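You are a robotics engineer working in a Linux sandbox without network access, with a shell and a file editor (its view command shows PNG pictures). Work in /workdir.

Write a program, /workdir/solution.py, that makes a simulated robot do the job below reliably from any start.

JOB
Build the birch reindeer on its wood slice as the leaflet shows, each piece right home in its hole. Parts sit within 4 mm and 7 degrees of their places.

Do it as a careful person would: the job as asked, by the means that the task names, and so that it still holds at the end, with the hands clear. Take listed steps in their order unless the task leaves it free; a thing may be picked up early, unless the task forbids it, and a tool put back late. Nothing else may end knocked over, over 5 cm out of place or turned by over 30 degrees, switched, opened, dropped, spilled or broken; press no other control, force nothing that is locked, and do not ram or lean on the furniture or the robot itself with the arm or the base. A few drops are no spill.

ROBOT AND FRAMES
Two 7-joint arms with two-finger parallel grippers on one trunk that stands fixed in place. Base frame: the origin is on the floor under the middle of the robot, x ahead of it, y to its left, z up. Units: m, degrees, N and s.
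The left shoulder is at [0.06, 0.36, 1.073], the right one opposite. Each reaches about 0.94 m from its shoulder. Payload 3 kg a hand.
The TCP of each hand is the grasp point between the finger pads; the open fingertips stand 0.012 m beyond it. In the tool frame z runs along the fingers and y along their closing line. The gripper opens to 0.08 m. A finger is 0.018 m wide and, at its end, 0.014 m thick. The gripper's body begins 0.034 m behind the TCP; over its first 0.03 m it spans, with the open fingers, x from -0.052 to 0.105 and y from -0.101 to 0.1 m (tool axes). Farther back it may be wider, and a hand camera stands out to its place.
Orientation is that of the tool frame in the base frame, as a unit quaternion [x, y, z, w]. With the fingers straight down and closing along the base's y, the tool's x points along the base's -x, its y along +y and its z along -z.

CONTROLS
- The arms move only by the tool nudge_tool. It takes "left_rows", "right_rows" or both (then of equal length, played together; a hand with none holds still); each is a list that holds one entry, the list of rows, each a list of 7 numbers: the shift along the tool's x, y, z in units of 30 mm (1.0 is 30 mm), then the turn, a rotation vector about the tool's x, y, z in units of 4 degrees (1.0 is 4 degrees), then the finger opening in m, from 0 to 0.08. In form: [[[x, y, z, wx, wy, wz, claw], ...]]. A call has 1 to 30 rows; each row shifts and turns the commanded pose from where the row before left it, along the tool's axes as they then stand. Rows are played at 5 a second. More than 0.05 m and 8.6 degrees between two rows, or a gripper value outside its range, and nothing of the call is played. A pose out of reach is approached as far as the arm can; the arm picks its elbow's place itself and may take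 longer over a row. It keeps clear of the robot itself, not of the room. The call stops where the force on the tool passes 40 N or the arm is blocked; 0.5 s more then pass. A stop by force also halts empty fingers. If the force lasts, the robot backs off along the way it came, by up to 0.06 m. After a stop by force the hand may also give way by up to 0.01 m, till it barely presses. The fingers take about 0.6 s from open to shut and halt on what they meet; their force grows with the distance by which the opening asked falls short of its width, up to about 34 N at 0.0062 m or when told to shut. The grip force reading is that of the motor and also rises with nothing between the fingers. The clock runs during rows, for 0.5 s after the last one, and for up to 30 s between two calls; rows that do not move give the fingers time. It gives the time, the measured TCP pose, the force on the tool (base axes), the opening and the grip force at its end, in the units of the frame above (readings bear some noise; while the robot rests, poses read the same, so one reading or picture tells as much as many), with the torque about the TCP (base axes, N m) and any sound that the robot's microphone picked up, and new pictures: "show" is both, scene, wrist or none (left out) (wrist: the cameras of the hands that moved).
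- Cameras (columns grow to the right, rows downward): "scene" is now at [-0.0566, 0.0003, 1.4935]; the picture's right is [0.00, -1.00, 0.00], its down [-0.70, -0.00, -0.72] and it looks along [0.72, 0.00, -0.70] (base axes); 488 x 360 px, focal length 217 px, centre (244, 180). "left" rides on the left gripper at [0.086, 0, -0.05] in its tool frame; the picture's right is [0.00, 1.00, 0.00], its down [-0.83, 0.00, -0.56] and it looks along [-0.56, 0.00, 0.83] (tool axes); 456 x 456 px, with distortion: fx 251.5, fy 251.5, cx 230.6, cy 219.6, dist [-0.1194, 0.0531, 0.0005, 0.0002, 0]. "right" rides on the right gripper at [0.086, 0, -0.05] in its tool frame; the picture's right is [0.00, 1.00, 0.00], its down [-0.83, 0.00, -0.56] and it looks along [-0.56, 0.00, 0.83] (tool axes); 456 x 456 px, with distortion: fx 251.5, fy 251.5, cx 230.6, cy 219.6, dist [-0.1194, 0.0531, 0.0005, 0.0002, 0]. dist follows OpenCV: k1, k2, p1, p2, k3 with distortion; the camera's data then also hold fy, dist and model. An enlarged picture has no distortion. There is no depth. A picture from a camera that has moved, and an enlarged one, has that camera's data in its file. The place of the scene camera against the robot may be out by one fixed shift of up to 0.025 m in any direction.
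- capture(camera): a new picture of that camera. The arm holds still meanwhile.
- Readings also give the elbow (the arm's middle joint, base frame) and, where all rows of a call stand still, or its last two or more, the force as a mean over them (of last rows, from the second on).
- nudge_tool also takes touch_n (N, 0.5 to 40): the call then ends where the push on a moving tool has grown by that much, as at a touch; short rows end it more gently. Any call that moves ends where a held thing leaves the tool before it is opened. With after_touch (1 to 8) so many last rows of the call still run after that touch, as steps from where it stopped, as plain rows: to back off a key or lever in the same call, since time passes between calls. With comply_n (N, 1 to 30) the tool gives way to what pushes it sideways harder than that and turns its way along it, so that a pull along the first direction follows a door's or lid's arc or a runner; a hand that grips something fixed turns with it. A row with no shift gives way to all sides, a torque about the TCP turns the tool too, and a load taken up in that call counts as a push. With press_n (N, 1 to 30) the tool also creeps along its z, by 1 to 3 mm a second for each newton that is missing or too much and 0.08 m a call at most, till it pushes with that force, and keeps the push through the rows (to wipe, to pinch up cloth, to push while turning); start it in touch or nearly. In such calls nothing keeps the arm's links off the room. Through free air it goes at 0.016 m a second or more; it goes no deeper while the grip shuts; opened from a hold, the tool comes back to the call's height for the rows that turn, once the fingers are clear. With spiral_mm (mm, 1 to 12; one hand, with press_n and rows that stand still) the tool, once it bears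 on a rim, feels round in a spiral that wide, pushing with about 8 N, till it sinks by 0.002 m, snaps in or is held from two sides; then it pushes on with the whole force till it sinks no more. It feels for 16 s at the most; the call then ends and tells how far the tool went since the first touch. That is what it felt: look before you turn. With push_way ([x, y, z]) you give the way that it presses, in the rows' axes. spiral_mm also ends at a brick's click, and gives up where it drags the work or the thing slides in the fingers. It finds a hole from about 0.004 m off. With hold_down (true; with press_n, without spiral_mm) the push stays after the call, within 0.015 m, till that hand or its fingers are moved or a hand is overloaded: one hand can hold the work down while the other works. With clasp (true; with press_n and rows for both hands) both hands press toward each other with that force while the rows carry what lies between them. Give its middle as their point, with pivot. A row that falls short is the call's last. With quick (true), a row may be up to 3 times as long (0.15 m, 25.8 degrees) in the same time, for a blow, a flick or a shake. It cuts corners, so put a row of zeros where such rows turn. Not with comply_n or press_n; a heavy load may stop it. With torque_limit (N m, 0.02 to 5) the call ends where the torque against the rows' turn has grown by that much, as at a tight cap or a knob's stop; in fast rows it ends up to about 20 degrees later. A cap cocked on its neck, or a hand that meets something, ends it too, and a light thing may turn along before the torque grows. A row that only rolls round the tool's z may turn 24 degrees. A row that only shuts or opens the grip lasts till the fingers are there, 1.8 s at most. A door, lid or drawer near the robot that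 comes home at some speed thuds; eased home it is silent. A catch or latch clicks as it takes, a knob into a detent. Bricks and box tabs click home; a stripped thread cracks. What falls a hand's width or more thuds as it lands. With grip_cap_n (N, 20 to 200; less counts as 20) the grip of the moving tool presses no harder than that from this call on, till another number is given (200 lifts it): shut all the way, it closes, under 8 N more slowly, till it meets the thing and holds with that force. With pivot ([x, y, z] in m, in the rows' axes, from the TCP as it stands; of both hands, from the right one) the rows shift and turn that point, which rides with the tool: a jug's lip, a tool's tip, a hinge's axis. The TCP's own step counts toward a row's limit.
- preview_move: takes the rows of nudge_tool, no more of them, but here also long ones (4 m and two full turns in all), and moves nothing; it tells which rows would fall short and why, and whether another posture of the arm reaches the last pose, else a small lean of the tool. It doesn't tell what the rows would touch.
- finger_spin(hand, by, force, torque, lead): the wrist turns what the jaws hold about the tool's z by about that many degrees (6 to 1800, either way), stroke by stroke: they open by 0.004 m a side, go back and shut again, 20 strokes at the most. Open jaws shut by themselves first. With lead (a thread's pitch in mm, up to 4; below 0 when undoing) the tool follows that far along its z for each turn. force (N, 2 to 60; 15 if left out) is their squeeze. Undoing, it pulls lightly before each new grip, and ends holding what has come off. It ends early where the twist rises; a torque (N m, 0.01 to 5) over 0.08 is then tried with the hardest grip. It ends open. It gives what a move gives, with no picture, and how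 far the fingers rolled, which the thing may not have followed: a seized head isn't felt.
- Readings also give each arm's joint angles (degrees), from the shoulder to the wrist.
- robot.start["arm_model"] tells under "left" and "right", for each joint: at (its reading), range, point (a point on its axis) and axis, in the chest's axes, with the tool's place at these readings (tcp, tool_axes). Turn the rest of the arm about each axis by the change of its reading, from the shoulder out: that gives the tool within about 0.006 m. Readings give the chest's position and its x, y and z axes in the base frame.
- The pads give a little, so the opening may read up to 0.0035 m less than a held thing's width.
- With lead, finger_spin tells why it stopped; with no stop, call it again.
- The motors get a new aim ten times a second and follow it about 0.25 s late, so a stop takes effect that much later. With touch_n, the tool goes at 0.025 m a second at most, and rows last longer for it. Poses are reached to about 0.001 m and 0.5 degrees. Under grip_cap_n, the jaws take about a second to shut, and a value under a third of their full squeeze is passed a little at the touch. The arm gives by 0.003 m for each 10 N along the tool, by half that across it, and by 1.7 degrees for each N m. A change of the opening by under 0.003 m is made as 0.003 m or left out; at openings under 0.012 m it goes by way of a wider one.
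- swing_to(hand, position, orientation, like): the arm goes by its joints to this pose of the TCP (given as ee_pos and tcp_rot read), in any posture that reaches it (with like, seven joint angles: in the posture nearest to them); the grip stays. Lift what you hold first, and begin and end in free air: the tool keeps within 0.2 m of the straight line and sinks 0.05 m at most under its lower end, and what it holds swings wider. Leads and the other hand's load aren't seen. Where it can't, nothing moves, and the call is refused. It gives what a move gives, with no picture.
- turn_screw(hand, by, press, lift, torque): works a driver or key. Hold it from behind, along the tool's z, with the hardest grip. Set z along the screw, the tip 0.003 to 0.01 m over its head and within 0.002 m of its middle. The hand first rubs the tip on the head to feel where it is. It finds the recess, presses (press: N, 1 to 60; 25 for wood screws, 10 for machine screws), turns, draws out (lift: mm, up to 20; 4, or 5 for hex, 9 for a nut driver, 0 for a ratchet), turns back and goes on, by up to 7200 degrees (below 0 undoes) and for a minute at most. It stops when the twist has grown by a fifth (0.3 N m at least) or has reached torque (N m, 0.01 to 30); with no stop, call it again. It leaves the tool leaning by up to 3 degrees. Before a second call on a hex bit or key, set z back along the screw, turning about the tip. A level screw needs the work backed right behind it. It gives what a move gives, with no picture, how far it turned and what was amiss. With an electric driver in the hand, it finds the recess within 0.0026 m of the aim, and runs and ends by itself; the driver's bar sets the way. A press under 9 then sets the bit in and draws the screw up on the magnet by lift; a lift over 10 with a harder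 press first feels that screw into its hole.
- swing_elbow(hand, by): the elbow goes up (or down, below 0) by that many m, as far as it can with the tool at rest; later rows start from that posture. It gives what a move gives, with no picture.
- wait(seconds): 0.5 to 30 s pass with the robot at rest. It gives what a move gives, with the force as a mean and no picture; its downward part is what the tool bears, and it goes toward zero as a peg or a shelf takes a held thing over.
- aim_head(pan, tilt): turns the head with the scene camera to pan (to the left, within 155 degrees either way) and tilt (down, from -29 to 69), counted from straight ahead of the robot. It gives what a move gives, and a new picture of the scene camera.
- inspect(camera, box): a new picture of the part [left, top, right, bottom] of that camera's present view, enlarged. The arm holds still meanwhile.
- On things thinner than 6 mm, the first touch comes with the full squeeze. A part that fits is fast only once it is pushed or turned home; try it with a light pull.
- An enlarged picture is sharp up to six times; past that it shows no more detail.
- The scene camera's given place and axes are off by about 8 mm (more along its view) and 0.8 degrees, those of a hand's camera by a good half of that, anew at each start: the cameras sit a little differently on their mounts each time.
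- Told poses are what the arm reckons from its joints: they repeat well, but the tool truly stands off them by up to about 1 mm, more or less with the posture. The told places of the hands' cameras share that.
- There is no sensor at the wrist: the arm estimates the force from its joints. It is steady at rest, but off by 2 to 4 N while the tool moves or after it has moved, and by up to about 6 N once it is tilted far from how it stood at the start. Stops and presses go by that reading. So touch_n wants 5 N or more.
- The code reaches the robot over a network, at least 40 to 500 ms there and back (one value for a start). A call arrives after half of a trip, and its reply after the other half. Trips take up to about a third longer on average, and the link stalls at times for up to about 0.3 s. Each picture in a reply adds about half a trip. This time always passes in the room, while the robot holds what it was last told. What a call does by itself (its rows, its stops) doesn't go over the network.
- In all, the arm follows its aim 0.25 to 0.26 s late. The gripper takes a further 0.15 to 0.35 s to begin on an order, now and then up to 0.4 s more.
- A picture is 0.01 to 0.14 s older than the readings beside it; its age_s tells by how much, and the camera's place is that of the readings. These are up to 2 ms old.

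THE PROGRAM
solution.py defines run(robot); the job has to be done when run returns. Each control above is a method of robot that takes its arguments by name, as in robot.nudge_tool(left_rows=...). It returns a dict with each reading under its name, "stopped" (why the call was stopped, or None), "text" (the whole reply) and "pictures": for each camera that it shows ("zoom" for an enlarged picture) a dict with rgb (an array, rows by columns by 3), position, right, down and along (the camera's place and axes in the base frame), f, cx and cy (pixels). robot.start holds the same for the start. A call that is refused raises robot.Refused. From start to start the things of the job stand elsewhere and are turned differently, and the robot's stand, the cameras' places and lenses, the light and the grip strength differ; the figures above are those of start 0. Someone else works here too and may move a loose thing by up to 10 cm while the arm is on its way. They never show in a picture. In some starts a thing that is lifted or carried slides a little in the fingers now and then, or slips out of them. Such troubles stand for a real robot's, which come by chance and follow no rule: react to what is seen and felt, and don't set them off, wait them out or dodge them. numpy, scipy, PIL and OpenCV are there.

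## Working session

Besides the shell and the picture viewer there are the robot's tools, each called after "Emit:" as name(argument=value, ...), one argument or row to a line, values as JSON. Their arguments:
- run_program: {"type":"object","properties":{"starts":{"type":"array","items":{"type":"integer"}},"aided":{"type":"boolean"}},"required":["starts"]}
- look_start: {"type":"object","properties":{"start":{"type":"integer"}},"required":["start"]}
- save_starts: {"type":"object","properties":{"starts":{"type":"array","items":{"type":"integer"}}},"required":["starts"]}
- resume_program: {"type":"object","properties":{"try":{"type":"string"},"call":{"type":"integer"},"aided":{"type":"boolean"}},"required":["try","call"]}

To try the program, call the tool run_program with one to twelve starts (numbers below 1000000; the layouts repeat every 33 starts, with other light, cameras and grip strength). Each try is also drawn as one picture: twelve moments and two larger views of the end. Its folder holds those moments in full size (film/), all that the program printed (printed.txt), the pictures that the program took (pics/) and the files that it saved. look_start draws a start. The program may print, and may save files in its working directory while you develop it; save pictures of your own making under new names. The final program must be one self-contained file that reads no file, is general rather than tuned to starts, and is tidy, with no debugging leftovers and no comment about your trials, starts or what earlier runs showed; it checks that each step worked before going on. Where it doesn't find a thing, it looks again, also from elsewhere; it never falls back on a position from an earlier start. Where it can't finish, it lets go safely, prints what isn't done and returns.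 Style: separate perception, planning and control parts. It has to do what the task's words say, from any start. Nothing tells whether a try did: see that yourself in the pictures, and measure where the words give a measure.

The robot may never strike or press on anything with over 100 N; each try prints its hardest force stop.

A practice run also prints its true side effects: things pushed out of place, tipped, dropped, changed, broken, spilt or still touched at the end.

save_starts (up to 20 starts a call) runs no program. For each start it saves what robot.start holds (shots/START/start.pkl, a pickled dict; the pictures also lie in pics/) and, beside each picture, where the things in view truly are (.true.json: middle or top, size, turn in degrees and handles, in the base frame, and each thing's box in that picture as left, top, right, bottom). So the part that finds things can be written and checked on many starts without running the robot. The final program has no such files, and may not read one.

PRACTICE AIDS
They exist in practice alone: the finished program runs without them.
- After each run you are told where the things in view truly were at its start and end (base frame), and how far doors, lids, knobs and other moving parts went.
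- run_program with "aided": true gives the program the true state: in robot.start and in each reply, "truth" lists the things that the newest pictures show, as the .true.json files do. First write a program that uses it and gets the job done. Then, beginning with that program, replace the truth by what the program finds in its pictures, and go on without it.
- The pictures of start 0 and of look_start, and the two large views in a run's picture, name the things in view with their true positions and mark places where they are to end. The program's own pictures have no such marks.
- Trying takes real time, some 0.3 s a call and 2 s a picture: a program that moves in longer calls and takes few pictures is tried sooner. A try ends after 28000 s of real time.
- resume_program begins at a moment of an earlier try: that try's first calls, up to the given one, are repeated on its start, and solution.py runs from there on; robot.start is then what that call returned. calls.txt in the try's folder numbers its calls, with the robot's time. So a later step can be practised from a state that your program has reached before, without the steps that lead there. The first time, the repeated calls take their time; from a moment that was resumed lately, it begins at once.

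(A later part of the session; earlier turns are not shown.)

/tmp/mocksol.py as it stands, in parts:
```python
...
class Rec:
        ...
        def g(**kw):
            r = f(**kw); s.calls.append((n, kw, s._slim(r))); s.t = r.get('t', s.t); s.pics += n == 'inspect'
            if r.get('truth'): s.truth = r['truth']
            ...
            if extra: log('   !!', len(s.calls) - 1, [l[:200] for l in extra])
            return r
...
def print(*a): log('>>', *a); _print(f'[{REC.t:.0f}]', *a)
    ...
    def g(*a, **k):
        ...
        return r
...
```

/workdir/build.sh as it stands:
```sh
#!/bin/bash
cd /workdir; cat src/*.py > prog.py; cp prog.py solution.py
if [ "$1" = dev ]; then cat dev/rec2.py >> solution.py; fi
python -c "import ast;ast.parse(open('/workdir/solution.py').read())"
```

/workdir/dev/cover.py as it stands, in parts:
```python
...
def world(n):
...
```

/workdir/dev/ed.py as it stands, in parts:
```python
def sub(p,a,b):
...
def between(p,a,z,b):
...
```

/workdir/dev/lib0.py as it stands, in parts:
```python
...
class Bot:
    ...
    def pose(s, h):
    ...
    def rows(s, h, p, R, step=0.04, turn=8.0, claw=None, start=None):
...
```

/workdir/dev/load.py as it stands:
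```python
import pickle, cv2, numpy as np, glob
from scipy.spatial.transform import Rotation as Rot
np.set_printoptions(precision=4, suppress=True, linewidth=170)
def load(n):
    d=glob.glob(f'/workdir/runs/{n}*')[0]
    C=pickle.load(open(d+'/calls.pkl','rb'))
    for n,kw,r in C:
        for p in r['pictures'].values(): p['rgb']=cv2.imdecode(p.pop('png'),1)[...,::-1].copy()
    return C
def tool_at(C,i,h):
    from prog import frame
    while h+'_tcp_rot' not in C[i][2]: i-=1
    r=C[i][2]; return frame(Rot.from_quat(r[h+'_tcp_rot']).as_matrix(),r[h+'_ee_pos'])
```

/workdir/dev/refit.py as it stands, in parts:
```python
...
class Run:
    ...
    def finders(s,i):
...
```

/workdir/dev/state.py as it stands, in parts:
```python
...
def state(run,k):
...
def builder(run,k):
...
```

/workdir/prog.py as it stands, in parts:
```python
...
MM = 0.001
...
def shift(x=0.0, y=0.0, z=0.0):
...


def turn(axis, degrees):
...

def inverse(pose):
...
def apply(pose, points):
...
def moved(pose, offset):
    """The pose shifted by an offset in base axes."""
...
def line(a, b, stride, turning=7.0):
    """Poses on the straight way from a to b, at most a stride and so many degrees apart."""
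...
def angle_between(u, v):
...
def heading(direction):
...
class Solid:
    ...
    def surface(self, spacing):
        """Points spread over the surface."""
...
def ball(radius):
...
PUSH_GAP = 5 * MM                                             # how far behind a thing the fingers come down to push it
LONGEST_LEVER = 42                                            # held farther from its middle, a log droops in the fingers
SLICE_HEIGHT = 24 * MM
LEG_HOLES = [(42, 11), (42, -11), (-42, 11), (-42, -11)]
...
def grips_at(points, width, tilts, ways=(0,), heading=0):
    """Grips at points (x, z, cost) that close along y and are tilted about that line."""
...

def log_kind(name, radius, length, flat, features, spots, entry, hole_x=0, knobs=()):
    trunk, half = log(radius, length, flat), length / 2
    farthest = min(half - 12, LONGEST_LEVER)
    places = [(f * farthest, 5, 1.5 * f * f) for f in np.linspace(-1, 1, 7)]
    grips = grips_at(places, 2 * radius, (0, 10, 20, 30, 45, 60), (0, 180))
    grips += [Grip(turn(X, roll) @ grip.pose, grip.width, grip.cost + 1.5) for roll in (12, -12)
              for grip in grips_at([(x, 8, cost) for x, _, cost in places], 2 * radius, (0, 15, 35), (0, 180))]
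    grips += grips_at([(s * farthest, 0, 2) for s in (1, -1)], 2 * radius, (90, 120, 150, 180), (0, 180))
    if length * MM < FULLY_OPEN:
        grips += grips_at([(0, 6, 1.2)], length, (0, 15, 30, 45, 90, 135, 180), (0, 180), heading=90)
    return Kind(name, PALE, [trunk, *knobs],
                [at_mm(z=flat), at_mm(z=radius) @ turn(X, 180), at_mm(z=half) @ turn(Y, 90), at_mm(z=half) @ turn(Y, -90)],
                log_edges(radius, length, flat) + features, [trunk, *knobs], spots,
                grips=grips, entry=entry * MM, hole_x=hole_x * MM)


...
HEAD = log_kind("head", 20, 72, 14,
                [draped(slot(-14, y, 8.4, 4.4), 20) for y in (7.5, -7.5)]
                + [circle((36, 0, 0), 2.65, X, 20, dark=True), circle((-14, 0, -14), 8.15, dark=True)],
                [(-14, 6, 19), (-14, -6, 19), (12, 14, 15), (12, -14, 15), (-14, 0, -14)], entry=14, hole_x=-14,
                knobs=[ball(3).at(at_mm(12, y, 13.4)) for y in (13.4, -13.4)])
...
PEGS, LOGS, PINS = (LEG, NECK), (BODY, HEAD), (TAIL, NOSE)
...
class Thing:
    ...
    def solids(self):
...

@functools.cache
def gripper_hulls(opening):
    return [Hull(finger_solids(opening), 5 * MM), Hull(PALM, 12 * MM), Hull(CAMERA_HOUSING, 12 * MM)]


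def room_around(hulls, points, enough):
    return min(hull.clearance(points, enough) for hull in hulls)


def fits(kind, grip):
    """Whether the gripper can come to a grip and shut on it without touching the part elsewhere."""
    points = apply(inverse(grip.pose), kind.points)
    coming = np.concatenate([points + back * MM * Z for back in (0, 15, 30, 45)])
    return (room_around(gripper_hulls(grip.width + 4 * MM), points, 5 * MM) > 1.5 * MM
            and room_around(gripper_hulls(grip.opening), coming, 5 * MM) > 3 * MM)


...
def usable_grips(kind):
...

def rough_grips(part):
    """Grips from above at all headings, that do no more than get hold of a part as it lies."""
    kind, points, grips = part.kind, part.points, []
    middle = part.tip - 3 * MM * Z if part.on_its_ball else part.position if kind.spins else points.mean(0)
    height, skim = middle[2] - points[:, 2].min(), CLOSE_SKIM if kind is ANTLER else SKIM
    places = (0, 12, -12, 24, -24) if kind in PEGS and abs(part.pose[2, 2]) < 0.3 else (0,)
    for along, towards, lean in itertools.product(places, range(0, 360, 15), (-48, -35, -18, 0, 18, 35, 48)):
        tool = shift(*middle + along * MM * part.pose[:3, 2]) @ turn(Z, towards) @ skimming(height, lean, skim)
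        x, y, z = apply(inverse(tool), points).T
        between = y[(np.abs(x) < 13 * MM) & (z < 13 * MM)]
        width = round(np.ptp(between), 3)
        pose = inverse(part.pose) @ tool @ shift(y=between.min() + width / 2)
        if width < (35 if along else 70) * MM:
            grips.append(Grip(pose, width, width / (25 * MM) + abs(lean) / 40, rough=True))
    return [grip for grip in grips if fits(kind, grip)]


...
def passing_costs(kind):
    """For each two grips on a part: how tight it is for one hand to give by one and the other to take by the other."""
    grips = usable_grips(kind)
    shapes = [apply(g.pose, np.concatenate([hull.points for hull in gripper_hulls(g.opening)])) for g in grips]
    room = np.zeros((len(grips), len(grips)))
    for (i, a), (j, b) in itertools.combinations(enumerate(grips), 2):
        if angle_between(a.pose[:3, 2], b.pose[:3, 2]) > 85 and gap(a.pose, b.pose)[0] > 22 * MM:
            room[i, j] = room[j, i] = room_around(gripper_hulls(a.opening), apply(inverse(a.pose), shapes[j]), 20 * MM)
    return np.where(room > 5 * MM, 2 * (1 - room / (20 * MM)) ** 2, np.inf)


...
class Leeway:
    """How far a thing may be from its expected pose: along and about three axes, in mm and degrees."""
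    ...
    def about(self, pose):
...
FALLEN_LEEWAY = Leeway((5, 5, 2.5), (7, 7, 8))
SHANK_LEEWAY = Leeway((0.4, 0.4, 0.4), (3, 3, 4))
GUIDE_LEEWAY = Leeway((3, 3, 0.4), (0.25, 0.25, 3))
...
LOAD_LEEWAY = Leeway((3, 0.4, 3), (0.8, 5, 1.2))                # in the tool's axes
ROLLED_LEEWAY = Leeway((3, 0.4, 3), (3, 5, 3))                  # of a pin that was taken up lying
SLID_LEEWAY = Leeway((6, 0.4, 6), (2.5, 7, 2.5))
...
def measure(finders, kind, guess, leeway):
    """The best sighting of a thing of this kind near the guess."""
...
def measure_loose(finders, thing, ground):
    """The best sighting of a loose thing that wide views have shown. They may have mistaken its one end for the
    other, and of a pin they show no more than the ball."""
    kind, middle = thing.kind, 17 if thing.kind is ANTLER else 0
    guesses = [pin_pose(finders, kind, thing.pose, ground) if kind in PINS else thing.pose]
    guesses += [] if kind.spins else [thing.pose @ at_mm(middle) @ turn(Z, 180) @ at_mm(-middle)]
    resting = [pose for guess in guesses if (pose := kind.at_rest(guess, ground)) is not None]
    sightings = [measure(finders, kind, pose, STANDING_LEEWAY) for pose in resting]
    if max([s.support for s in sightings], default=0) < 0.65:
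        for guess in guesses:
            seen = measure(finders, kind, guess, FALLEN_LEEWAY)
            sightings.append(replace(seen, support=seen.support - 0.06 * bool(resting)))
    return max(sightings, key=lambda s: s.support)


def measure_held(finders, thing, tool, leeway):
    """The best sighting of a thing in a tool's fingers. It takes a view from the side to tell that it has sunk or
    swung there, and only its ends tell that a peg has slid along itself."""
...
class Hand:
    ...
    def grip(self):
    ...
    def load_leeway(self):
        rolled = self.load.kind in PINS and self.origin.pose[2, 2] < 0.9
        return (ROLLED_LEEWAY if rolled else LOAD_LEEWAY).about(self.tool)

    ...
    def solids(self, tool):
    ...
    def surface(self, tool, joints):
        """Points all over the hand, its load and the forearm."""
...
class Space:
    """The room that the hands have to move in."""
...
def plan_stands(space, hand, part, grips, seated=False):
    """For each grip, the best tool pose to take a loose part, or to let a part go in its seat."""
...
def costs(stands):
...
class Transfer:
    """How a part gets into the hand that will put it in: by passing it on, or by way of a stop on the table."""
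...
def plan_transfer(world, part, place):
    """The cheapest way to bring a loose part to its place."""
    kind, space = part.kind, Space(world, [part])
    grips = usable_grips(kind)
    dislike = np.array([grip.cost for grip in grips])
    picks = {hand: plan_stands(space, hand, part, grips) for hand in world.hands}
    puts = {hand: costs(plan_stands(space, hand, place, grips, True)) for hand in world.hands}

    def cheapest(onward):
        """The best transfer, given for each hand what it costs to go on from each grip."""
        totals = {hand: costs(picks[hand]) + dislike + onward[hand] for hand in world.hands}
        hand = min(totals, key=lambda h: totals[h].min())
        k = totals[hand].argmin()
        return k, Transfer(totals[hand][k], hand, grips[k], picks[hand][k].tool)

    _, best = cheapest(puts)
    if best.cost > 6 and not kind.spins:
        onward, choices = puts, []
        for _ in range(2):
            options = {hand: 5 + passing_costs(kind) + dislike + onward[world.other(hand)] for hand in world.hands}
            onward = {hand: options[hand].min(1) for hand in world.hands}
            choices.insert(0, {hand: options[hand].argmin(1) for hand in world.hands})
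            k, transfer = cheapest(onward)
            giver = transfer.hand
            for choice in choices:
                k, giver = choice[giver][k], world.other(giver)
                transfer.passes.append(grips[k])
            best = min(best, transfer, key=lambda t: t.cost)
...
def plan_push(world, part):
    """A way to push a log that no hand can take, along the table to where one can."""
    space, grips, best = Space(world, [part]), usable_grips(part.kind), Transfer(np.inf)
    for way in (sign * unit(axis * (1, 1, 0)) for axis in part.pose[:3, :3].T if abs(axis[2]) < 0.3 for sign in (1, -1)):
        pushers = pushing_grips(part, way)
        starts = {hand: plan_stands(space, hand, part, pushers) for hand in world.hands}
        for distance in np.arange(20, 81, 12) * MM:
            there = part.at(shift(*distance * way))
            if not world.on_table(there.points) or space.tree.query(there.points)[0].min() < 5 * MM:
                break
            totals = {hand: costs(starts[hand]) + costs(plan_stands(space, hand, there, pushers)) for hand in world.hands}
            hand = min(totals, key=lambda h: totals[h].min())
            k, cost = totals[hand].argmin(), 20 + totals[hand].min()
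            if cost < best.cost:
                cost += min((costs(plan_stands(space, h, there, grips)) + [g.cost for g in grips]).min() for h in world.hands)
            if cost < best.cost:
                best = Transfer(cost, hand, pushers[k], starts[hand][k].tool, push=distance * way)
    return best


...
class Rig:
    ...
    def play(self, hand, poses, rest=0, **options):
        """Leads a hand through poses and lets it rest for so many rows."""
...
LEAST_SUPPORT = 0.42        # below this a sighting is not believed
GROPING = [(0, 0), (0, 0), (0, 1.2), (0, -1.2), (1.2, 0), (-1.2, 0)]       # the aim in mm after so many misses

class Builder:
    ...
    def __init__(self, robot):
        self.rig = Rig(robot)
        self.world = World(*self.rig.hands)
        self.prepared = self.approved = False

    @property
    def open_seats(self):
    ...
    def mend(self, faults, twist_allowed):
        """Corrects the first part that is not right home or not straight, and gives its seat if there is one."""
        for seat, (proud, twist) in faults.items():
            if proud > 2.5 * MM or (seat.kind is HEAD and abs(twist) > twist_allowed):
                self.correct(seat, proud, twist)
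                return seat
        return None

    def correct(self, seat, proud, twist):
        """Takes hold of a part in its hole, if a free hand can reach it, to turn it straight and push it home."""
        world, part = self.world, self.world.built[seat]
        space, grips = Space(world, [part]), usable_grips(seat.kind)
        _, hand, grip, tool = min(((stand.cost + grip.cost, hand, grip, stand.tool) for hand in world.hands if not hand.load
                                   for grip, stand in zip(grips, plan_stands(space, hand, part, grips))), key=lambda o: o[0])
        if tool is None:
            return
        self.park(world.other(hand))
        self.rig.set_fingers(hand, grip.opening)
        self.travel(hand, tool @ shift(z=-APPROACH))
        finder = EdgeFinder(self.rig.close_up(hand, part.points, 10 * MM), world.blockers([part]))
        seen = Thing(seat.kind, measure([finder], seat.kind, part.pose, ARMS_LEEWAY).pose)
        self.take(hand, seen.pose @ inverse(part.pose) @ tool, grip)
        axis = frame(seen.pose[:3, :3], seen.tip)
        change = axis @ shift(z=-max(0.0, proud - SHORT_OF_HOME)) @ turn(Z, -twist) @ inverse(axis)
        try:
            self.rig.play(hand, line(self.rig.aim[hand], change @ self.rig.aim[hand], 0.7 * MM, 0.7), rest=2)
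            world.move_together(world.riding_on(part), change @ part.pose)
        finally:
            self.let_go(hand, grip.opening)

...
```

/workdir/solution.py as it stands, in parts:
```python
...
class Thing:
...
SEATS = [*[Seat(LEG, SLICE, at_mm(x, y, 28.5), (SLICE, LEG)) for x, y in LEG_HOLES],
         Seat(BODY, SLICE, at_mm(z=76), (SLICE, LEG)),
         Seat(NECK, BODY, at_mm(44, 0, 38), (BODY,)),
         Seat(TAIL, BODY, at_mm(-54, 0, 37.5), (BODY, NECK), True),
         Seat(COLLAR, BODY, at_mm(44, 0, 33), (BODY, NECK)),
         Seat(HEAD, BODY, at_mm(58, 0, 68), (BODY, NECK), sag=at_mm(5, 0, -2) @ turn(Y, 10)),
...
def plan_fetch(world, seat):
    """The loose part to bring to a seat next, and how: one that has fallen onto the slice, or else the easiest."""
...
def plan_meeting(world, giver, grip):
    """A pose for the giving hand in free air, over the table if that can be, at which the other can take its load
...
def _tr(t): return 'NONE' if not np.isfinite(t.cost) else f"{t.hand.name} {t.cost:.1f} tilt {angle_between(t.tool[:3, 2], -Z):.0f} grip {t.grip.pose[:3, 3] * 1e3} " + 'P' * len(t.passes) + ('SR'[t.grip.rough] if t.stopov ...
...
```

View /tmp/w.png

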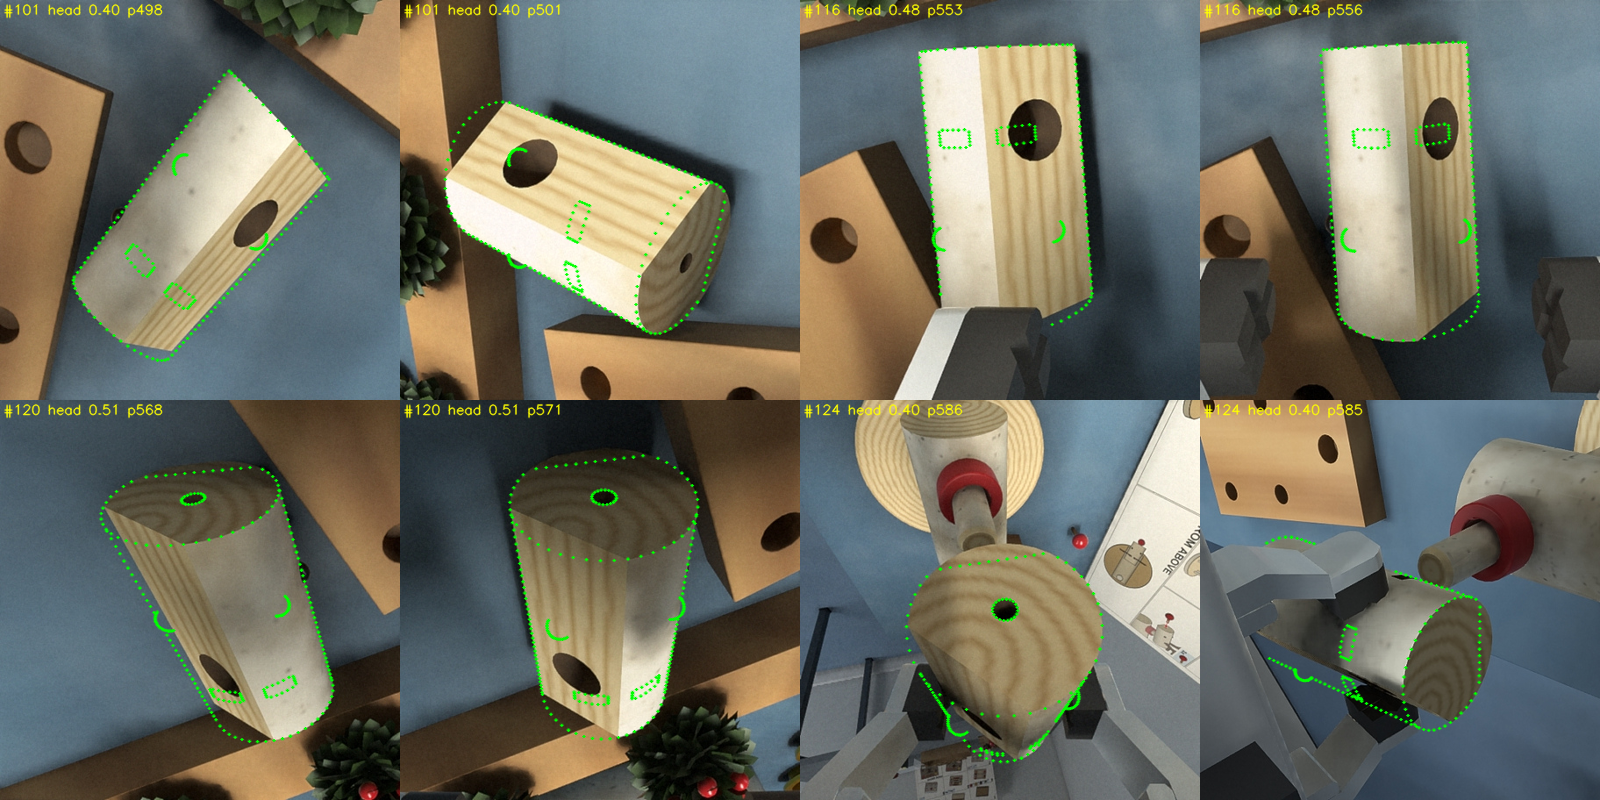

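```bash
cd /workdir && awk '$1>940' runs/041_start203/log.txt | grep -i "nose\|>>\|head\|take\|S[0-9]" | cut -c1-170 | head -70
```

```text
 952.2 measure #119 nose ARMS x1 sup 0.88 n52 d [ 1.1  0.6 -0.5] [ 0. -0. -0.] 
 959.2 take width 18.4 
 966.6 >> The nose is in.
 966.6 -- S26 call 614 approve
 983.7 measure #129 head WOBBLE x2 sup 0.82 n401 d [1.  0.5 0.3] [-0.2  4.6  3. ] 
 983.7 check head proud 1.1 twist 4.3 
 983.7 measure #132 nose SEATED x2 sup 0.60 n86 d [-2.7 -1.   5.7] [-0.  -0.1 -0. ] 
 983.7 check nose proud 6.8 twist 0.0 
 983.7 -- S27 call 623 correct head
 997.7 measure #133 head ARMS x1 sup 0.91 n139 d [-0.4  0.   0.8] [-0.   0.  -0.1] 
1005.2 take width 38.5 
1036.2 measure #143 head WOBBLE x2 sup 0.77 n379 d [0.9 0.7 0.1] [0.6 1.4 0.5] 
1036.2 check head proud 1.3 twist 0.2 
1036.2 measure #146 nose SEATED x2 sup 0.71 n95 d [-0.6 -0.4  0.1] [-0.5  0.7  0. ] 
1036.2 check nose proud 6.9 twist -0.0 
1036.2 -- S28 call 650 correct nose
1046.8 measure #147 nose ARMS x1 sup 0.73 n50 d [ 0.2  1.5 -1.3] [-0. -0.  0.] 
1053.7 take width 18.4 
1078.9 measure #157 head WOBBLE x2 sup 0.82 n400 d [ 0.2 -0.3 -0.1] [-0.1  0.5  0.2] 
1078.9 check head proud 1.3 twist 0.5 
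1078.9 measure #160 nose SEATED x2 sup 0.58 n87 d [0.4 0.8 5.4] [-0.6 -0.5 -0. ] 
1078.9 check nose proud 6.4 twist 0.0 
1078.9 -- S29 call 673 correct nose
1096.1 measure #161 nose ARMS x1 sup 0.70 n48 d [ 1.1  0.3 -0.8] [-0. -0.  0.] 
1103.0 take width 18.4 
1123.2 measure #171 head WOBBLE x2 sup 0.64 n441 d [ 0.1 -0.2 -0.1] [-0.2 -0.2 -0.2] 
1123.2 check head proud 1.3 twist 0.2 
1123.2 measure #174 nose SEATED x2 sup 0.66 n107 d [-0.3 -0.9  3.9] [-0.2  0.6 -0. ] 
1123.2 check nose proud 5.0 twist -0.0 
1123.2 -- S30 call 697 correct nose
1134.2 measure #175 nose ARMS x1 sup 0.72 n48 d [ 1.1  0.7 -1.3] [-0. -0.  0.] 
1141.0 take width 18.7 
1147.2 >> Setback: the nose does not stay right in its place.
1147.2 -- S31 call 709 take_stock
1225.0 measure #185 head WOBBLE x2 sup 0.67 n436 d [ 0.  -0.1 -0. ] [ 0.2  0.  -0. ] 
1225.0 check head proud 1.3 twist 0.1 
1225.0 measure #188 nose SEATED x2 sup 0.70 n95 d [-0.2 -0.   1.2] [ 0. -0.  0.] 
1225.0 check nose proud 2.2 twist -0.0 
1225.0 -- S32 call 758 approve
1248.8 measure #198 head WOBBLE x2 sup 0.81 n400 d [-0.1  0.2 -0.1] [ 0.2  0.  -0.1] 
1248.8 check head proud 1.3 twist 0.1 
1248.8 measure #201 nose SEATED x2 sup 0.72 n76 d [0.1 1.1 0.4] [0.1 0.1 0. ] 
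1248.8 check nose proud 2.6 twist -0.0 
1248.8 -- S33 call 768 correct nose
1264.7 measure #202 nose ARMS x1 sup 0.73 n48 d [ 1.2  1.6 -1. ] [-0. -0.  0.] 
1271.5 take width 18.7 
1291.4 measure #212 head WOBBLE x2 sup 0.66 n420 d [ 0.2 -0.2  0. ] [-0.1  0.2  0. ] 
1291.4 check head proud 1.4 twist 0.1 
1291.4 measure #215 nose SEATED x2 sup 0.64 n93 d [-0.1 -1.3 -0.1] [ 0.  0. -0.] 
1291.4 check nose proud 0.9 twist -0.0 
1301.8 >> The reindeer is built, and every piece was seen in its place.
```

```bash
cd /workdir && export OMP_NUM_THREADS=1; cat > /tmp/roll.py <<'E'
import sys,time; sys.path.insert(0,'/workdir/dev')
from refit import *
R=Run('041_start204'); ground=R.W[0]['table']
L=Leeway((4,4,0.7),(8,0.8,6))
for i in (99,114,118,120):
    F=R.finders(i); g=R.M[i]['guess']; t0=time.time(); out=[]
    for yaw in (0,180):
        level=shift(*g[:2,3],ground+0.02)@turn(Z,heading(g[:3,0])+yaw)
        for roll in range(50,311,20):
            s=measure(F,HEAD,level@turn(X,roll),L.about(level)); out.append((s.support,yaw,roll,np.degrees(np.arctan2(s.pose[2,1],s.pose[2,2]))%360,s.samples,(s.pose[:3,3]*1e3).round(1)))
    print(i,f'{time.time()-t0:.0f}s')
    for o in sorted(out,key=lambda o:-o[0])[:5]: print('   %.2f yaw %d start %d roll %.1f n%d'%o[:5],o[5])
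E
python /tmp/roll.py
```

```text
99 10s
   0.86 yaw 180 start 110 roll 129.4 n395 [758.5 338.8 759.1]
   0.86 yaw 180 start 130 roll 129.5 n395 [758.5 338.8 759.1]
   0.86 yaw 180 start 150 roll 129.5 n395 [758.5 338.8 759.1]
   0.67 yaw 0 start 230 roll 230.5 n375 [758.5 338.7 759.1]
   0.67 yaw 0 start 210 roll 230.4 n375 [758.5 338.7 759.1]
114 10s
   0.90 yaw 0 start 150 roll 129.3 n339 [758.9 338.8 759.9]
   0.90 yaw 0 start 130 roll 129.3 n339 [758.9 338.8 759.9]
   0.90 yaw 0 start 110 roll 129.3 n339 [758.9 338.8 759.9]
   0.69 yaw 180 start 230 roll 230.6 n340 [758.9 338.8 759.9]
   0.68 yaw 180 start 250 roll 230.6 n340 [758.9 338.8 759.9]
118 11s
   0.84 yaw 180 start 110 roll 129.2 n386 [758.9 339.  759.7]
   0.84 yaw 180 start 130 roll 129.2 n386 [758.9 339.  759.7]
   0.84 yaw 180 start 150 roll 129.3 n386 [758.9 339.  759.7]
   0.61 yaw 0 start 230 roll 230.6 n426 [759.  339.  759.7]
   0.54 yaw 180 start 290 roll 287.2 n358 [758.8 339.1 759.6]
120 11s
   0.97 yaw 0 start 150 roll 130.0 n398 [758.3 338.2 759.3]
   0.97 yaw 0 start 130 roll 130.0 n399 [758.3 338.2 759.3]
   0.97 yaw 0 start 110 roll 129.9 n399 [758.3 338.2 759.3]
   0.74 yaw 180 start 230 roll 230.0 n362 [758.3 338.2 759.4]
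   0.74 yaw 180 start 210 roll 230.0 n362 [758.3 338.2 759.4]
```

```bash
cd /workdir && awk '$1>880 && $1<968' runs/041_start203/log.txt | cut -c1-170; python - <<'E'
import sys; sys.path.insert(0,'dev')
from load import *
C=load('041_start203')
for i in list(range(604,615))+list(range(652,664)):
    n,kw,r=C[i]
    if n=='nudge_tool':
        h=[k for k in kw if k.endswith('rows')][0][:-5]; rows=np.array(kw[h+'_rows'][0])
        print(i,h,len(rows),(rows[:,:3].sum(0)*30).round(1),rows[-1,6],(np.array(r[h+'_ee_pos'])*1e3).round(1),r[h+'_ft_force'],r[h+'_width'])
E
```

```text
 881.0 measure #99 nose FALLEN x2 sup 0.66 n96 d [-0.  -0.6 -0.3] [-0.  0. -0.] 
 881.0 measure #100 nose STANDING x2 sup 0.66 n96 d [-0.   0.  -0.3] [-0.  0. -0.] 
 889.9 home_in miss [0.24 0.23 0.  ] 0.20 
 891.1 take width 18.4 
 892.6 -- S24 call 567 put_in nose
 892.6 plan_peek [ 22.29 -32.68 -40.67] tilt 69 
 912.5 side_views eye-tip [array([-34.,  23., 270.]), array([-34.,  23., 270.])] (2.5s)
 912.5 measure #101 head WOBBLE x1 sup 0.83 n149 d [ 0.6 -0.2 -0.5] [ 0.2 -0.1  0.2] 
 912.5 measure #102 head ? x1 sup 0.79 n119 d [-0.6  0.1  1.5] [-0.3  0.3 -0.1] 
 912.5 measure #103 head ? x1 sup 0.78 n119 d [-0.6  0.1  1.4] [-0.3  0.3 -0.1] 
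 912.5 measure #104 nose LOAD x3 sup 0.60 n164 d [ 1.2  0.3 -0.8] [0.2 0.9 0.3] 
 912.5 measure #105 nose SLID x3 sup 0.61 n164 d [ 1.2  0.3 -0.8] [1.4 1.9 1.1] 
 912.5 measure #106 nose SLID x3 sup 0.63 n165 d [-0.   0.3 -1.7] [  2.3 -12.5   1.6] 
 912.5 measure #107 nose SLID x3 sup 0.59 n168 d [2.3 0.3 0.4] [ 0.7 16.1  0.7] 
 912.5 measure #108 nose SLID x3 sup 0.52 n171 d [-3.1  0.1 -1.7] [  2.  -24.5   1.1] 
 912.5 measure #109 nose SLID x3 sup 0.39 n161 d [3.5 0.1 1.4] [0.6 2.5 1.4] 
 912.5 measure #110 nose SLID x3 sup 0.37 n174 d [-2.5  0.1 -2.7] [ 0.1 -4.1 -0. ] 
 912.5 measure #111 nose SLID x3 sup 0.40 n161 d [3.8 0.1 3. ] [ 0.6 12.1  2.2] 
 912.5 measure #112 nose SLID x3 sup 0.60 n164 d [-6.5  0.3 -5.4] [1.5 1.9 1.2] 
 912.5 measure #113 nose SLID x3 sup 0.61 n165 d [-14.2   0.3 -10. ] [1.6 1.9 1.2] 
 912.5 line_up arm err [-0.3 -0.1 -0.7] tip [-19.63  -0.02  24.33] mouth [710.59  -4.54 903.21] (8.4s)
 924.8 home_in miss [ 0.44  0.03 -0.47] 0.42 
 926.6 glide at [4.4 3.8 0.2] lag [-0.1 -0.5  0.2] F [-1.2, -2.8, 0.0] w 18.4 
 926.6 measure #114 head WOBBLE x2 sup 0.80 n178 d [-0.3  0.6 -0.1] [ 0.3 -0.6  0.3] 
 926.6 measure #115 nose LOAD x2 sup 0.81 n71 d [ 0.2 -0.2 -0.4] [-0.  -0.4 -0. ] 
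 926.6 has_entered True [ 0.59  0.23 -3.06] 
 929.2 glide at [8.9 8.5 1.4] lag [ 0.3 -0.3  0.7] F [-1.5, -3.9, -2.2] w 18.4 
 929.2 measure #116 head WOBBLE x2 sup 0.82 n212 d [-1.1  0.  -0.1] [ 0.  -1.2  0.2] 
 929.2 measure #117 nose LOAD x2 sup 0.77 n63 d [-0.  -0.1 -0.1] [-0.   1.1 -0. ] 
 929.2 has_entered True [ 0.91  0.05 -8.42] 
 932.0 glide at [12.7 12.6  2.3] lag [ 0.1 -0.7  0.9] F [-2.1, -5.8, -1.2] w 18.4 
 932.8 slide_in True (1.8s)
 936.5 measure #118 nose SEATED x2 sup 0.73 n107 d [4.2 2.3 9.1] [-0.9 -0.   0. ] 
 936.5 check nose proud 9.1 twist 0.0 
 936.5 -- S25 call 597 correct nose
 952.2 measure #119 nose ARMS x1 sup 0.88 n52 d [ 1.1  0.6 -0.5] [ 0. -0. -0.] 
 958.0 home_in miss [ 0.31 -0.43 -0.11] 0.21 
 959.2 take width 18.4 
 966.6 >> The nose is in.
 966.6 -- S26 call 614 approve
605 left 5 [-78.  -20.2   7.2] 0.032 [657.2 -68.1 903.4] [1.6, 0.5, -0.9] 0.0317
607 left 1 [-0.5  0.3  1.2] 0.032 [657.9 -67.  903.6] [0.8, 0.1, -0.7] 0.0317
608 left 11 [ 0. -0. 52.] 0.032 [693.1 -29.7 898.8] [1.1, -0.2, 0.1] 0.0317
609 left 2 [-0.3 -0.   5.3] 0.032 [696.8 -25.8 898. ] [-0.6, -0.1, -0.3] 0.0317
610 left 1 [-0.1 -0.   3. ] 0.032 [699.1 -24.1 897.5] [0.5, 0.7, 0.3] 0.0317
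611 left 1 [0. 0. 0.] 0.0 [698.8 -24.1 896.8] [0.4, 0.7, 0.2] 0.0184
612 left 14 [ 1.4 -0.   8. ] 0.0 [704.4 -17.7 897.4] [1.8, -0.9, -2.5] 0.0184
613 left 1 [0. 0. 0.] 0.032 [704.4 -17.7 897.4] [2.1, -0.8, -2.4] 0.0317
614 left 11 [  0.  -0. -60.] 0.032 [663.9 -61.2 902.7] [3.0, 0.3, -1.4] 0.0317
653 right 4 [0. 0. 0.] 0.032 [688.9 -32.1 953.6] [0.4, -1.2, -1.0] 0.032
655 right 1 [-1.   0.8  1.6] 0.032 [688.8 -30.6 952.2] [1.3, -3.2, 0.6] 0.032
656 right 11 [-0. -0. 52.] 0.032 [695.6 -23.1 901.4] [-0.6, -1.4, -2.1] 0.032
657 right 2 [-0.1  0.2  5.3] 0.032 [695.9 -22.  896.7] [0.1, -2.1, 1.6] 0.032
658 right 1 [-0.  -0.2  3.4] 0.032 [697.  -21.8 892.9] [0.1, -3.1, 0.1] 0.032
659 right 1 [0. 0. 0.] 0.0 [697.  -21.8 892.9] [-0.1, -3.0, 0.1] 0.0184
660 right 11 [-5.9 -0.   0. ] 0.0 [701.1 -17.1 894.4] [-1.2, -2.4, -0.2] 0.0184
661 right 1 [0. 0. 0.] 0.032 [701.  -17.1 894.5] [-1.2, -2.3, 0.1] 0.0317
662 right 11 [  0.   0. -60.] 0.032 [692.9 -25.9 953.2] [-0.2, -3.7, -0.7] 0.0317
```

```bash
cd /workdir && for r in runs/035* runs/040* runs/041*; do echo -n "$(basename $r): "; grep "check nose" $r/log.txt | awk '{printf "%s ", $5}'; echo -n " | corr: "; grep -- "-- S.* correct" $r/log.txt | awk '{printf "%s ", $7}'; echo; done
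```

```text
035_start142: 0.6 0.1  | corr: 
035_start143: -0.2 -0.7  | corr: 
035_start144: 0.1 -0.4  | corr: 
035_start146: 0.2 -0.4 0.8  | corr: head 
035_start147: 0.1 -0.2  | corr: 
035_start149:  | corr: 
035_start150: 0.3 -0.7  | corr: 
040_start151: 0.1 -1.1  | corr: 
040_start153: 0.3 -0.7  | corr: 
040_start154: 0.2 0.5 1.1  | corr: antler head 
040_start155: 3.9 2.6 2.2  | corr: nose nose 
040_start157: 0.0 -0.5  | corr: 
040_start162: 1.5 0.9  | corr: 
040_start163: 0.6 0.2  | corr: 
041_start198: 2.4 1.8  | corr: 
041_start199: 0.2 -0.6  | corr: 
041_start200: 0.3 -0.3  | corr: 
041_start201: 1.5 -0.3  | corr: 
041_start202: 0.8 0.4  | corr: 
041_start203: 9.1 6.8 6.9 6.4 5.0 2.2 2.6 0.9  | corr: nose head nose nose nose nose 
041_start204:  | corr: 
041_start205: 1.2 0.9  | corr: 
041_start206: 0.0 -0.2  | corr: 
041_start207: 0.0 0.4  | corr: 
```

```bash
cd /workdir && awk '$1>960' runs/041_start203/log.txt | grep "slice GUIDE\|body SEATED\|neck SEATED\|head WOBBLE\|correct" | cut -c1-120 | head -40; python - <<'E'
import sys,pickle; sys.path.insert(0,'dev'); sys.path.insert(0,'.')
from prog import *
np.set_printoptions(precision=1,suppress=True,linewidth=200)
St=pickle.load(open('runs/041_start203/states.pkl','rb'))
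for k,s in enumerate(St):
    if k>=23:
        sl=s['slice'][1]; b=s['built'][4][1]; h=s['built'][8][1]; r=inverse(b)@h; rb=inverse(sl)@b
        print(k,s['why'],'slice',sl[:3,3]*1e3,'body',rb[:3,3]*1e3,'head',r[:3,3]*1e3,Rotation.from_matrix(r[:3,:3]).as_rotvec(degrees=True), 'nose' , (inverse(h)@s['built'][11][1])[:3,3]*1e3 if 11 in s['built'] else '')
E
```

```text
 978.7 measure #120 slice GUIDE x1 sup 0.66 n275 d [ 0.2 -0.9 -0.3] [ 0.1 -0.3  0. ] 
 983.7 measure #121 slice GUIDE x1 sup 0.69 n266 d [-1.8 -0.1  0.2] [-0.1  0.  -0.1] 
 983.7 measure #126 body SEATED x2 sup 0.82 n180 d [-0.   0.1 -0.1] [-0.3 -0.  -0.1] 
 983.7 measure #129 head WOBBLE x2 sup 0.82 n401 d [1.  0.5 0.3] [-0.2  4.6  3. ] 
 983.7 -- S27 call 623 correct head
1029.2 measure #134 slice GUIDE x1 sup 0.83 n300 d [-0.3  0.3 -0.4] [-0.2 -0.1  0.4] 
1036.2 measure #135 slice GUIDE x1 sup 0.83 n297 d [-1.2 -0.  -0.4] [ 0.1  0.  -0.5] 
1036.2 measure #140 body SEATED x2 sup 0.90 n219 d [ 0.  -0.1 -0.1] [-0.2 -0.1  0.2] 
1036.2 measure #143 head WOBBLE x2 sup 0.77 n379 d [0.9 0.7 0.1] [0.6 1.4 0.5] 
1036.2 -- S28 call 650 correct nose
1074.0 measure #148 slice GUIDE x1 sup 0.74 n250 d [-1.  -1.1  0.8] [-0.   0.1 -0.9] 
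1078.9 measure #149 slice GUIDE x1 sup 0.77 n266 d [1.3 0.7 0.1] [ 0.2 -0.2  0.5] 
1078.9 measure #154 body SEATED x2 sup 0.82 n189 d [ 0.  -0.   0.1] [-0.1 -0.   0. ] 
1078.9 measure #157 head WOBBLE x2 sup 0.82 n400 d [ 0.2 -0.3 -0.1] [-0.1  0.5  0.2] 
1078.9 -- S29 call 673 correct nose
1116.9 measure #162 slice GUIDE x1 sup 0.75 n302 d [ 0.3  1.  -0.6] [-0.   0.   0.9] 
1123.2 measure #163 slice GUIDE x1 sup 0.85 n291 d [-0.8 -0.2 -0.4] [ 0.3  0.3 -0.5] 
1123.2 measure #168 body SEATED x2 sup 0.81 n239 d [-0.1 -0.  -0.1] [0.1 0.  0. ] 
1123.2 measure #171 head WOBBLE x2 sup 0.64 n441 d [ 0.1 -0.2 -0.1] [-0.2 -0.2 -0.2] 
1123.2 -- S30 call 697 correct nose
1218.6 measure #176 slice GUIDE x1 sup 0.78 n300 d [ 0.7  0.  -0.3] [ 0.   0.1 -0. ] 
1225.0 measure #177 slice GUIDE x1 sup 0.86 n286 d [-1.4 -0.2 -0.4] [ 0.3  0.2 -0.4] 
1225.0 measure #182 body SEATED x2 sup 0.84 n232 d [-0.   0.  -0.1] [0.2 0.  0. ] 
1225.0 measure #185 head WOBBLE x2 sup 0.67 n436 d [ 0.  -0.1 -0. ] [ 0.2  0.  -0. ] 
1243.9 measure #189 slice GUIDE x1 sup 0.73 n264 d [-1.2 -1.   0.5] [-0.1  0.1 -0.6] 
1248.8 measure #190 slice GUIDE x1 sup 0.78 n283 d [2.3 0.8 0.2] [ 0.2 -0.3  0.2] 
1248.8 measure #195 body SEATED x2 sup 0.81 n188 d [-0. -0.  0.] [-0.   0.1 -0. ] 
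1248.8 measure #198 head WOBBLE x2 sup 0.81 n400 d [-0.1  0.2 -0.1] [ 0.2  0.  -0.1] 
1248.8 -- S33 call 768 correct nose
1284.7 measure #203 slice GUIDE x1 sup 0.77 n313 d [ 0.6  1.3 -0.6] [-0.   0.   0.6] 
1291.4 measure #204 slice GUIDE x1 sup 0.85 n290 d [-0.7 -0.3  0. ] [ 0.3  0.1 -0.5] 
1291.4 measure #209 body SEATED x2 sup 0.83 n235 d [-0.   0.  -0.1] [0. 0. 0.] 
1291.4 measure #212 head WOBBLE x2 sup 0.66 n420 d [ 0.2 -0.2  0. ] [-0.1  0.2  0. ] 
23 add nose slice [776.2  67.9 763.2] body [-0.  -0.3 77.7] head [61.3  0.1 66.9] [-0.7  6.4  0.6] nose 
24 put_in nose slice [776.2  67.9 763.2] body [-0.  -0.3 77.7] head [61.3  0.1 66.9] [-0.7  6.4  0.6] nose 
25 correct nose slice [776.2  67.9 763.2] body [-0.  -0.3 77.7] head [60.3  0.6 66.3] [-0.4  4.5  1.2] nose [55.1  2.3 -4.2]
26 approve slice [776.2  67.9 763.2] body [-0.  -0.3 77.7] head [60.3  0.6 66.3] [-0.4  4.5  1.2] nose [47.   2.2 -4.2]
27 correct head slice [776.4  67.  762.9] body [-0.  -0.3 77.6] head [61.3  0.8 66.7] [-0.3  9.2  4.3] nose [52.8  1.3 -1.4]
28 correct nose slice [776.1  67.3 762.5] body [ 0.  -0.3 77.5] head [62.3  0.2 66.5] [ 0.2 10.6  0.2] nose [52.9  0.9 -0.8]
29 correct nose slice [775.   66.2 763.3] body [ 0.1 -0.4 77.5] head [62.5 -0.3 66.3] [ 0.2 11.1  0.4] nose [52.4  1.7 -1.2]
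30 correct nose slice [775.3  67.3 762.7] body [ 0.  -0.4 77.4] head [62.6 -0.4 66.4] [-0.2 10.9  0.2] nose [50.9  0.7 -0.9]
31 take_stock slice [775.3  67.3 762.7] body [ 0.  -0.4 77.4] head [62.6 -0.4 66.4] [-0.2 10.9  0.2] nose [47.   0.6 -0.8]
32 approve slice [776.   67.3 762.4] body [-0.  -0.4 77.4] head [62.6 -0.2 66.4] [-0.3 10.9  0.2] nose [48.2  0.6 -0.7]
33 correct nose slice [774.8  66.4 762.9] body [-0.  -0.4 77.4] head [62.4 -0.  66.4] [-0.1 10.9  0.1] nose [48.5  1.7 -0.8]
```

```bash
cd /workdir && export OMP_NUM_THREADS=1; python - <<'E'
import sys; sys.path.insert(0,'dev')
from ed import *
# rolled logs: seeing
sub('edg',"""SHANK_LEEWAY =""","""ROLLING_LEEWAY = Leeway((4, 4, 0.7), (10, 0.8, 6))              # of a log on its round back, with x along it
SHANK_LEEWAY =""")
sub('edg',"""# of a pin that was taken up lying""","""# of a pin or a log that was taken up fallen over""")
sub('edg',"""    other, and of a pin they show no more than the ball.\"\"\"""","""    other, they do not show how far a log has rolled, and of a pin they show no more than the ball.\"\"\"""")
sub('edg',"""            sightings.append(replace(seen, support=seen.support - 0.06 * bool(resting)))
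    return""","""            sightings.append(replace(seen, support=seen.support - 0.06 * bool(resting)))
            if kind in LOGS and abs(guess[2, 0]) < 0.3:
                level = shift(*guess[:2, 3], ground + kind.solids[0].radius) @ turn(Z, heading(guess[:3, 0]))
                sightings += [measure(finders, kind, level @ turn(X, roll), ROLLING_LEEWAY.about(level))
                              for roll in range(60, 301, 30)]
    return""")
# rolled logs: grips
sub('mod',"""def rough_grips(part):""","""def grips_for(part):
    \"\"\"The grips on a loose part. A log that has rolled off its flat can also be taken across as it lies.\"\"\"
    kind = part.kind
    if kind not in LOGS or abs(part.pose[2, 0]) > 0.3 or part.pose[2, 2] > 0.9:
        return usable_grips(kind)
    roll, farthest = turn(X, heading(part.pose[2, [2, 1]])), lever_limit(kind.solids[0])
    _, y, z = apply(roll, kind.solids[0].surface(2 * MM)).T
    between = y[np.abs(z) < 10 * MM]
    middle = inverse(roll) @ shift(y=between.min() + np.ptp(between) / 2)
    across = grips_at([(x, 0, 1) for x in (farthest, -farthest)], round(np.ptp(between) / MM), (0, 15, 30, 45), (0, 180))
    across = [replace(grip, pose=middle @ grip.pose, rough=True) for grip in across]
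    return usable_grips(kind) + [grip for grip in across if fits(kind, grip)]


def rough_grips(part):""")
sub('mod',"""def log_kind(name,""","""def lever_limit(trunk):
    \"\"\"How far from its middle a log can be held, in mm: any farther and it droops in the fingers, or they miss it.\"\"\"
    return min(trunk.high[0] / MM - 12, 42)


def log_kind(name,""")
sub('mod',"""    farthest = min(half - 12, LONGEST_LEVER)
""","""    farthest = lever_limit(trunk)
""")
between('mod',"LONGEST_LEVER = 42","SLICE_HEIGHT = 24","")
between('mod',"""@functools.cache
def passing_costs(kind):""",None,'''@functools.cache
def passing_cost(a, b):
    """How tight it is for two hands to hold a part at once by these grips."""
    if angle_between(a.pose[:3, 2], b.pose[:3, 2]) < 85 or np.linalg.norm((a.pose - b.pose)[:3, 3]) < 22 * MM:
        return np.inf
    other = np.concatenate([hull.points for hull in gripper_hulls(b.opening)])
    room = room_around(gripper_hulls(a.opening), apply(inverse(a.pose) @ b.pose, other), 20 * MM)
    return 2 * (1 - room / (20 * MM)) ** 2 if room > 5 * MM else np.inf


def passing_costs(grips):
    table = np.full((len(grips), len(grips)), np.inf)
    for (i, a), (j, b) in itertools.combinations(enumerate(grips), 2):
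        table[i, j] = table[j, i] = passing_cost(a, b)
    return table
''')
sub('pla',"""    grips = usable_grips(kind)
    dislike = np.array([grip.cost for grip in grips])
""","""    grips = grips_for(part)
    dislike, unfit = np.array([(grip.cost, np.inf if grip.rough else 0) for grip in grips]).T
""")
sub('pla',"""puts = {hand: costs(plan_stands(space, hand, place, grips, True)) for""","""puts = {hand: costs(plan_stands(space, hand, place, grips, True)) + unfit for""")
sub('pla',"""        onward, choices = puts, []
""","""        onward, choices, passing = puts, [], 5 + passing_costs(grips) + dislike + unfit
""")
sub('pla',"""{hand: 5 + passing_costs(kind) + dislike + onward[world.other(hand)] for""","""{hand: passing + onward[world.other(hand)] for""")
sub('pla',"""    space, grips, best = Space(world, [part]), usable_grips(part.kind), Transfer(np.inf)
    for way""","""    space, grips, best = Space(world, [part]), grips_for(part), Transfer(np.inf)
    for way""")
sub('pla',"""        rolled = self.load.kind in PINS and""","""        rolled = self.load.kind in PINS + LOGS and""")
# firmer pushes
sub('job',"""GROPING =""","""PROUD_LIMIT = 2.5 * MM      # a part that stands farther out of its hole is pushed home
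GROPING =""")
sub('job',"""        self.prepared = self.approved = False
""","""        self.prepared = self.approved = False
        self.pushes = collections.Counter()     # how often each part has had to be pushed home
""")
sub('job',"if proud > 2.5 * MM or","if proud > PROUD_LIMIT or")
sub('job',"""to turn it straight and push it home.\"\"\"""","""to turn it straight and push it home.
        The joints' play takes up some of a push, so each goes farther than the one before.\"\"\"""")
sub('job',"""        try:
            self.rig.play(hand, line(self.rig.aim[hand], change @ self.rig.aim[hand], 0.7 * MM, 0.7), rest=2)
""","""        self.pushes[seat] += 1
        beyond = -2 * MM * min(self.pushes[seat], 3) * (proud > PROUD_LIMIT) * axis[:3, 2]
        try:
            self.rig.play(hand, line(self.rig.aim[hand], moved(change @ self.rig.aim[hand], beyond), 0.7 * MM, 0.7), rest=2)
""")
E
./build.sh dev; grep -n "passing_costs\|LONGEST_LEVER" -r src dev/*.py | cut -c1-140; cat dev/state.py; cat dev/drop.py | head -50
```

```text
src/20_models.py:434:def passing_costs(grips):
src/40_planning.py:393:        onward, choices, passing = puts, [], 5 + passing_costs(grips) + dislike + unfit
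dev/tplan.py:31:        t0=time.time(); n=len(usable_grips(k)); c=np.isfinite(passing_costs(k)).sum() if not k.spins else 0; print(k.name,le
"""state.py run S: builds solution.py so that it resumes from that snapshot; builder(run,S) restores it offline."""
import sys,glob,pickle,base64,zlib,os; sys.path.insert(0,'.'); sys.path.insert(0,'dev')
import numpy as np
def state(run,k):
    d=glob.glob(f'runs/{run}*')[0]; st=pickle.load(open(d+'/calls.pkl','rb'))[0][2]
    for o in sorted(glob.glob('runs/*_'+d.split('_')[-1]+'/states.pkl')):
        if 'left' not in st['pictures'] or 'right' not in st['pictures']: st=pickle.load(open(o.replace('states','calls'),'rb'))[0][2]
    st={**st,'pictures':{c:dict(f=p['f'],cx=p['cx'],cy=p['cy'],rgb=range(456)) for c,p in st['pictures'].items()}} if st['pictures'] else st
    return st,pickle.load(open(d+'/states.pkl','rb'))[k]
def builder(run,k):
    import solution as S
    st,s=state(run,k)
    class R: start=st; Refused=Exception
    S.RESUME=None; S.REC=S.Rec.__new__(S.Rec); S.REC.t=0; S.REC.calls=[]; b=S.Builder(R); S.restore(b,s); return b
if __name__=='__main__':
    st,s=state(sys.argv[1],int(sys.argv[2])); os.system('./build.sh dev')
    open('solution.py','a').write(f"import base64,zlib\nRESUME = pickle.loads(zlib.decompress(base64.b64decode({base64.b64encode(zlib.compress(pickle.dumps((st,s))))!r})))\n"+''.join(open(f).read() for f in sys.argv[3:]))
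    print('resume at call',s['call'],s['why'])

# ---- practice drops: the fingers open once per kind, while the hand rises after a pick ----
DROPS = {}
_follow = Rig.follow
def follow(rig, hand, route):
    if hand.load and DROPS.get(hand.load.kind.name, 0) > 0 and sys._getframe(2).f_code.co_name == 'put_in':
        DROPS[hand.load.kind.name] -= 1
        rng = np.random.default_rng(int(REC.t)); load, hand.load = hand.load, None
        rig.push(hand, rng.uniform(0.04, 0.09) * Z, 0.02)
        rig.claw[hand] = hand.opening + 0.008; rig.push(hand, 0.03 * Z + rng.normal(size=3) * (0.008, 0.008, 0), 0.008)
        hand.load = load; log('PRACTICE DROP', load.kind.name); rig.claw[hand] = 0.0; rig.play(hand, [rig.aim[hand]], rest=5)
        return
    _follow(rig, hand, route)
Rig.follow = follow
```

```bash
cd /workdir && export OMP_NUM_THREADS=1; cat > /tmp/troll.py <<'E'
import sys,time; sys.path.insert(0,'/workdir/dev'); sys.path.insert(0,'/workdir')
import state, solution as S
from solution import *
from builtins import print
run,k,name=sys.argv[1],int(sys.argv[2]),sys.argv[3]
b=state.builder(run,k); w=b.world
part=next(t for t in w.loose if t.kind.name==name); seat=next(s for s in SEATS if s.kind is part.kind); p0=part.pose
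for roll in map(int,sys.argv[4:]):
    part.pose=shift(*p0[:2,3],w.table+part.kind.solids[0].radius)@turn(Z,heading(p0[:3,0]))@turn(X,roll)
    t0=time.time(); _,t=plan_fetch(w,seat); m=''
    if t.passes:
        giver=t.hand; giver.load=Thing(part.kind,inverse(t.grip.pose)); giver.opening=t.grip.width
        try: plan_meeting(w,giver,t.passes[0]); m='meet ok'
        except Trouble as e: m=str(e)
        giver.load=None; giver.opening=0.08
    print(name,roll,len(grips_for(part))-len(usable_grips(part.kind)),S._tr(t),t.grip and (t.grip.width,t.grip.rough),m,f'{time.time()-t0:.0f}s',flush=True)
E
grep -- "-- S" runs/041_start204/log.txt | sed -n '9,12p;24p'; (python /tmp/troll.py 041_start204 23 head 129 231 180 165 90 60 285 > /tmp/a.txt 2>&1 & python /tmp/troll.py 041_start204 9 body 129 180 200 90 60 255 > /tmp/b.txt 2>&1; wait); cat /tmp/a.txt /tmp/b.txt
```

```text
 420.9 -- S8 call 225 put_in leg
 482.6 -- S9 call 258 add body
 512.1 -- S10 call 276 put_in body
 540.3 -- S11 call 297 add neck
 989.6 -- S23 call 546 add head
head 129 14 NONE (0.04, False)  20s
head 231 14 NONE (0.04, False)  18s
head 180 22 NONE (0.04, False)  19s
head 165 22 NONE (0.04, False)  19s
head 90 20 NONE (0.04, False)  19s
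head 60 14 NONE (0.04, False)  17s
head 285 20 NONE (0.04, False)  18s
body 129 4 right 7.1 tilt 0 grip [-42.     0.14   0.17] P (0.052000000000000005, True) meet ok 2s
body 180 20 right 6.2 tilt 0 grip [42.  0.  0.] P (0.052000000000000005, True) meet ok 1s
body 200 10 right 6.2 tilt 0 grip [-42.     0.01  -0.  ] P (0.052000000000000005, True) meet ok 1s
body 90 4 right 7.7 tilt 0 grip [-42.   -0.    4.5] P (0.043000000000000003, True) meet ok 1s
body 60 4 right 7.6 tilt 0 grip [-42.    -0.38   0.65] R (0.05, True)  9s
body 255 0 right 16.9 tilt 0 grip [0.01 0.25 2.47] R (np.float64(0.047), True)  10s
```

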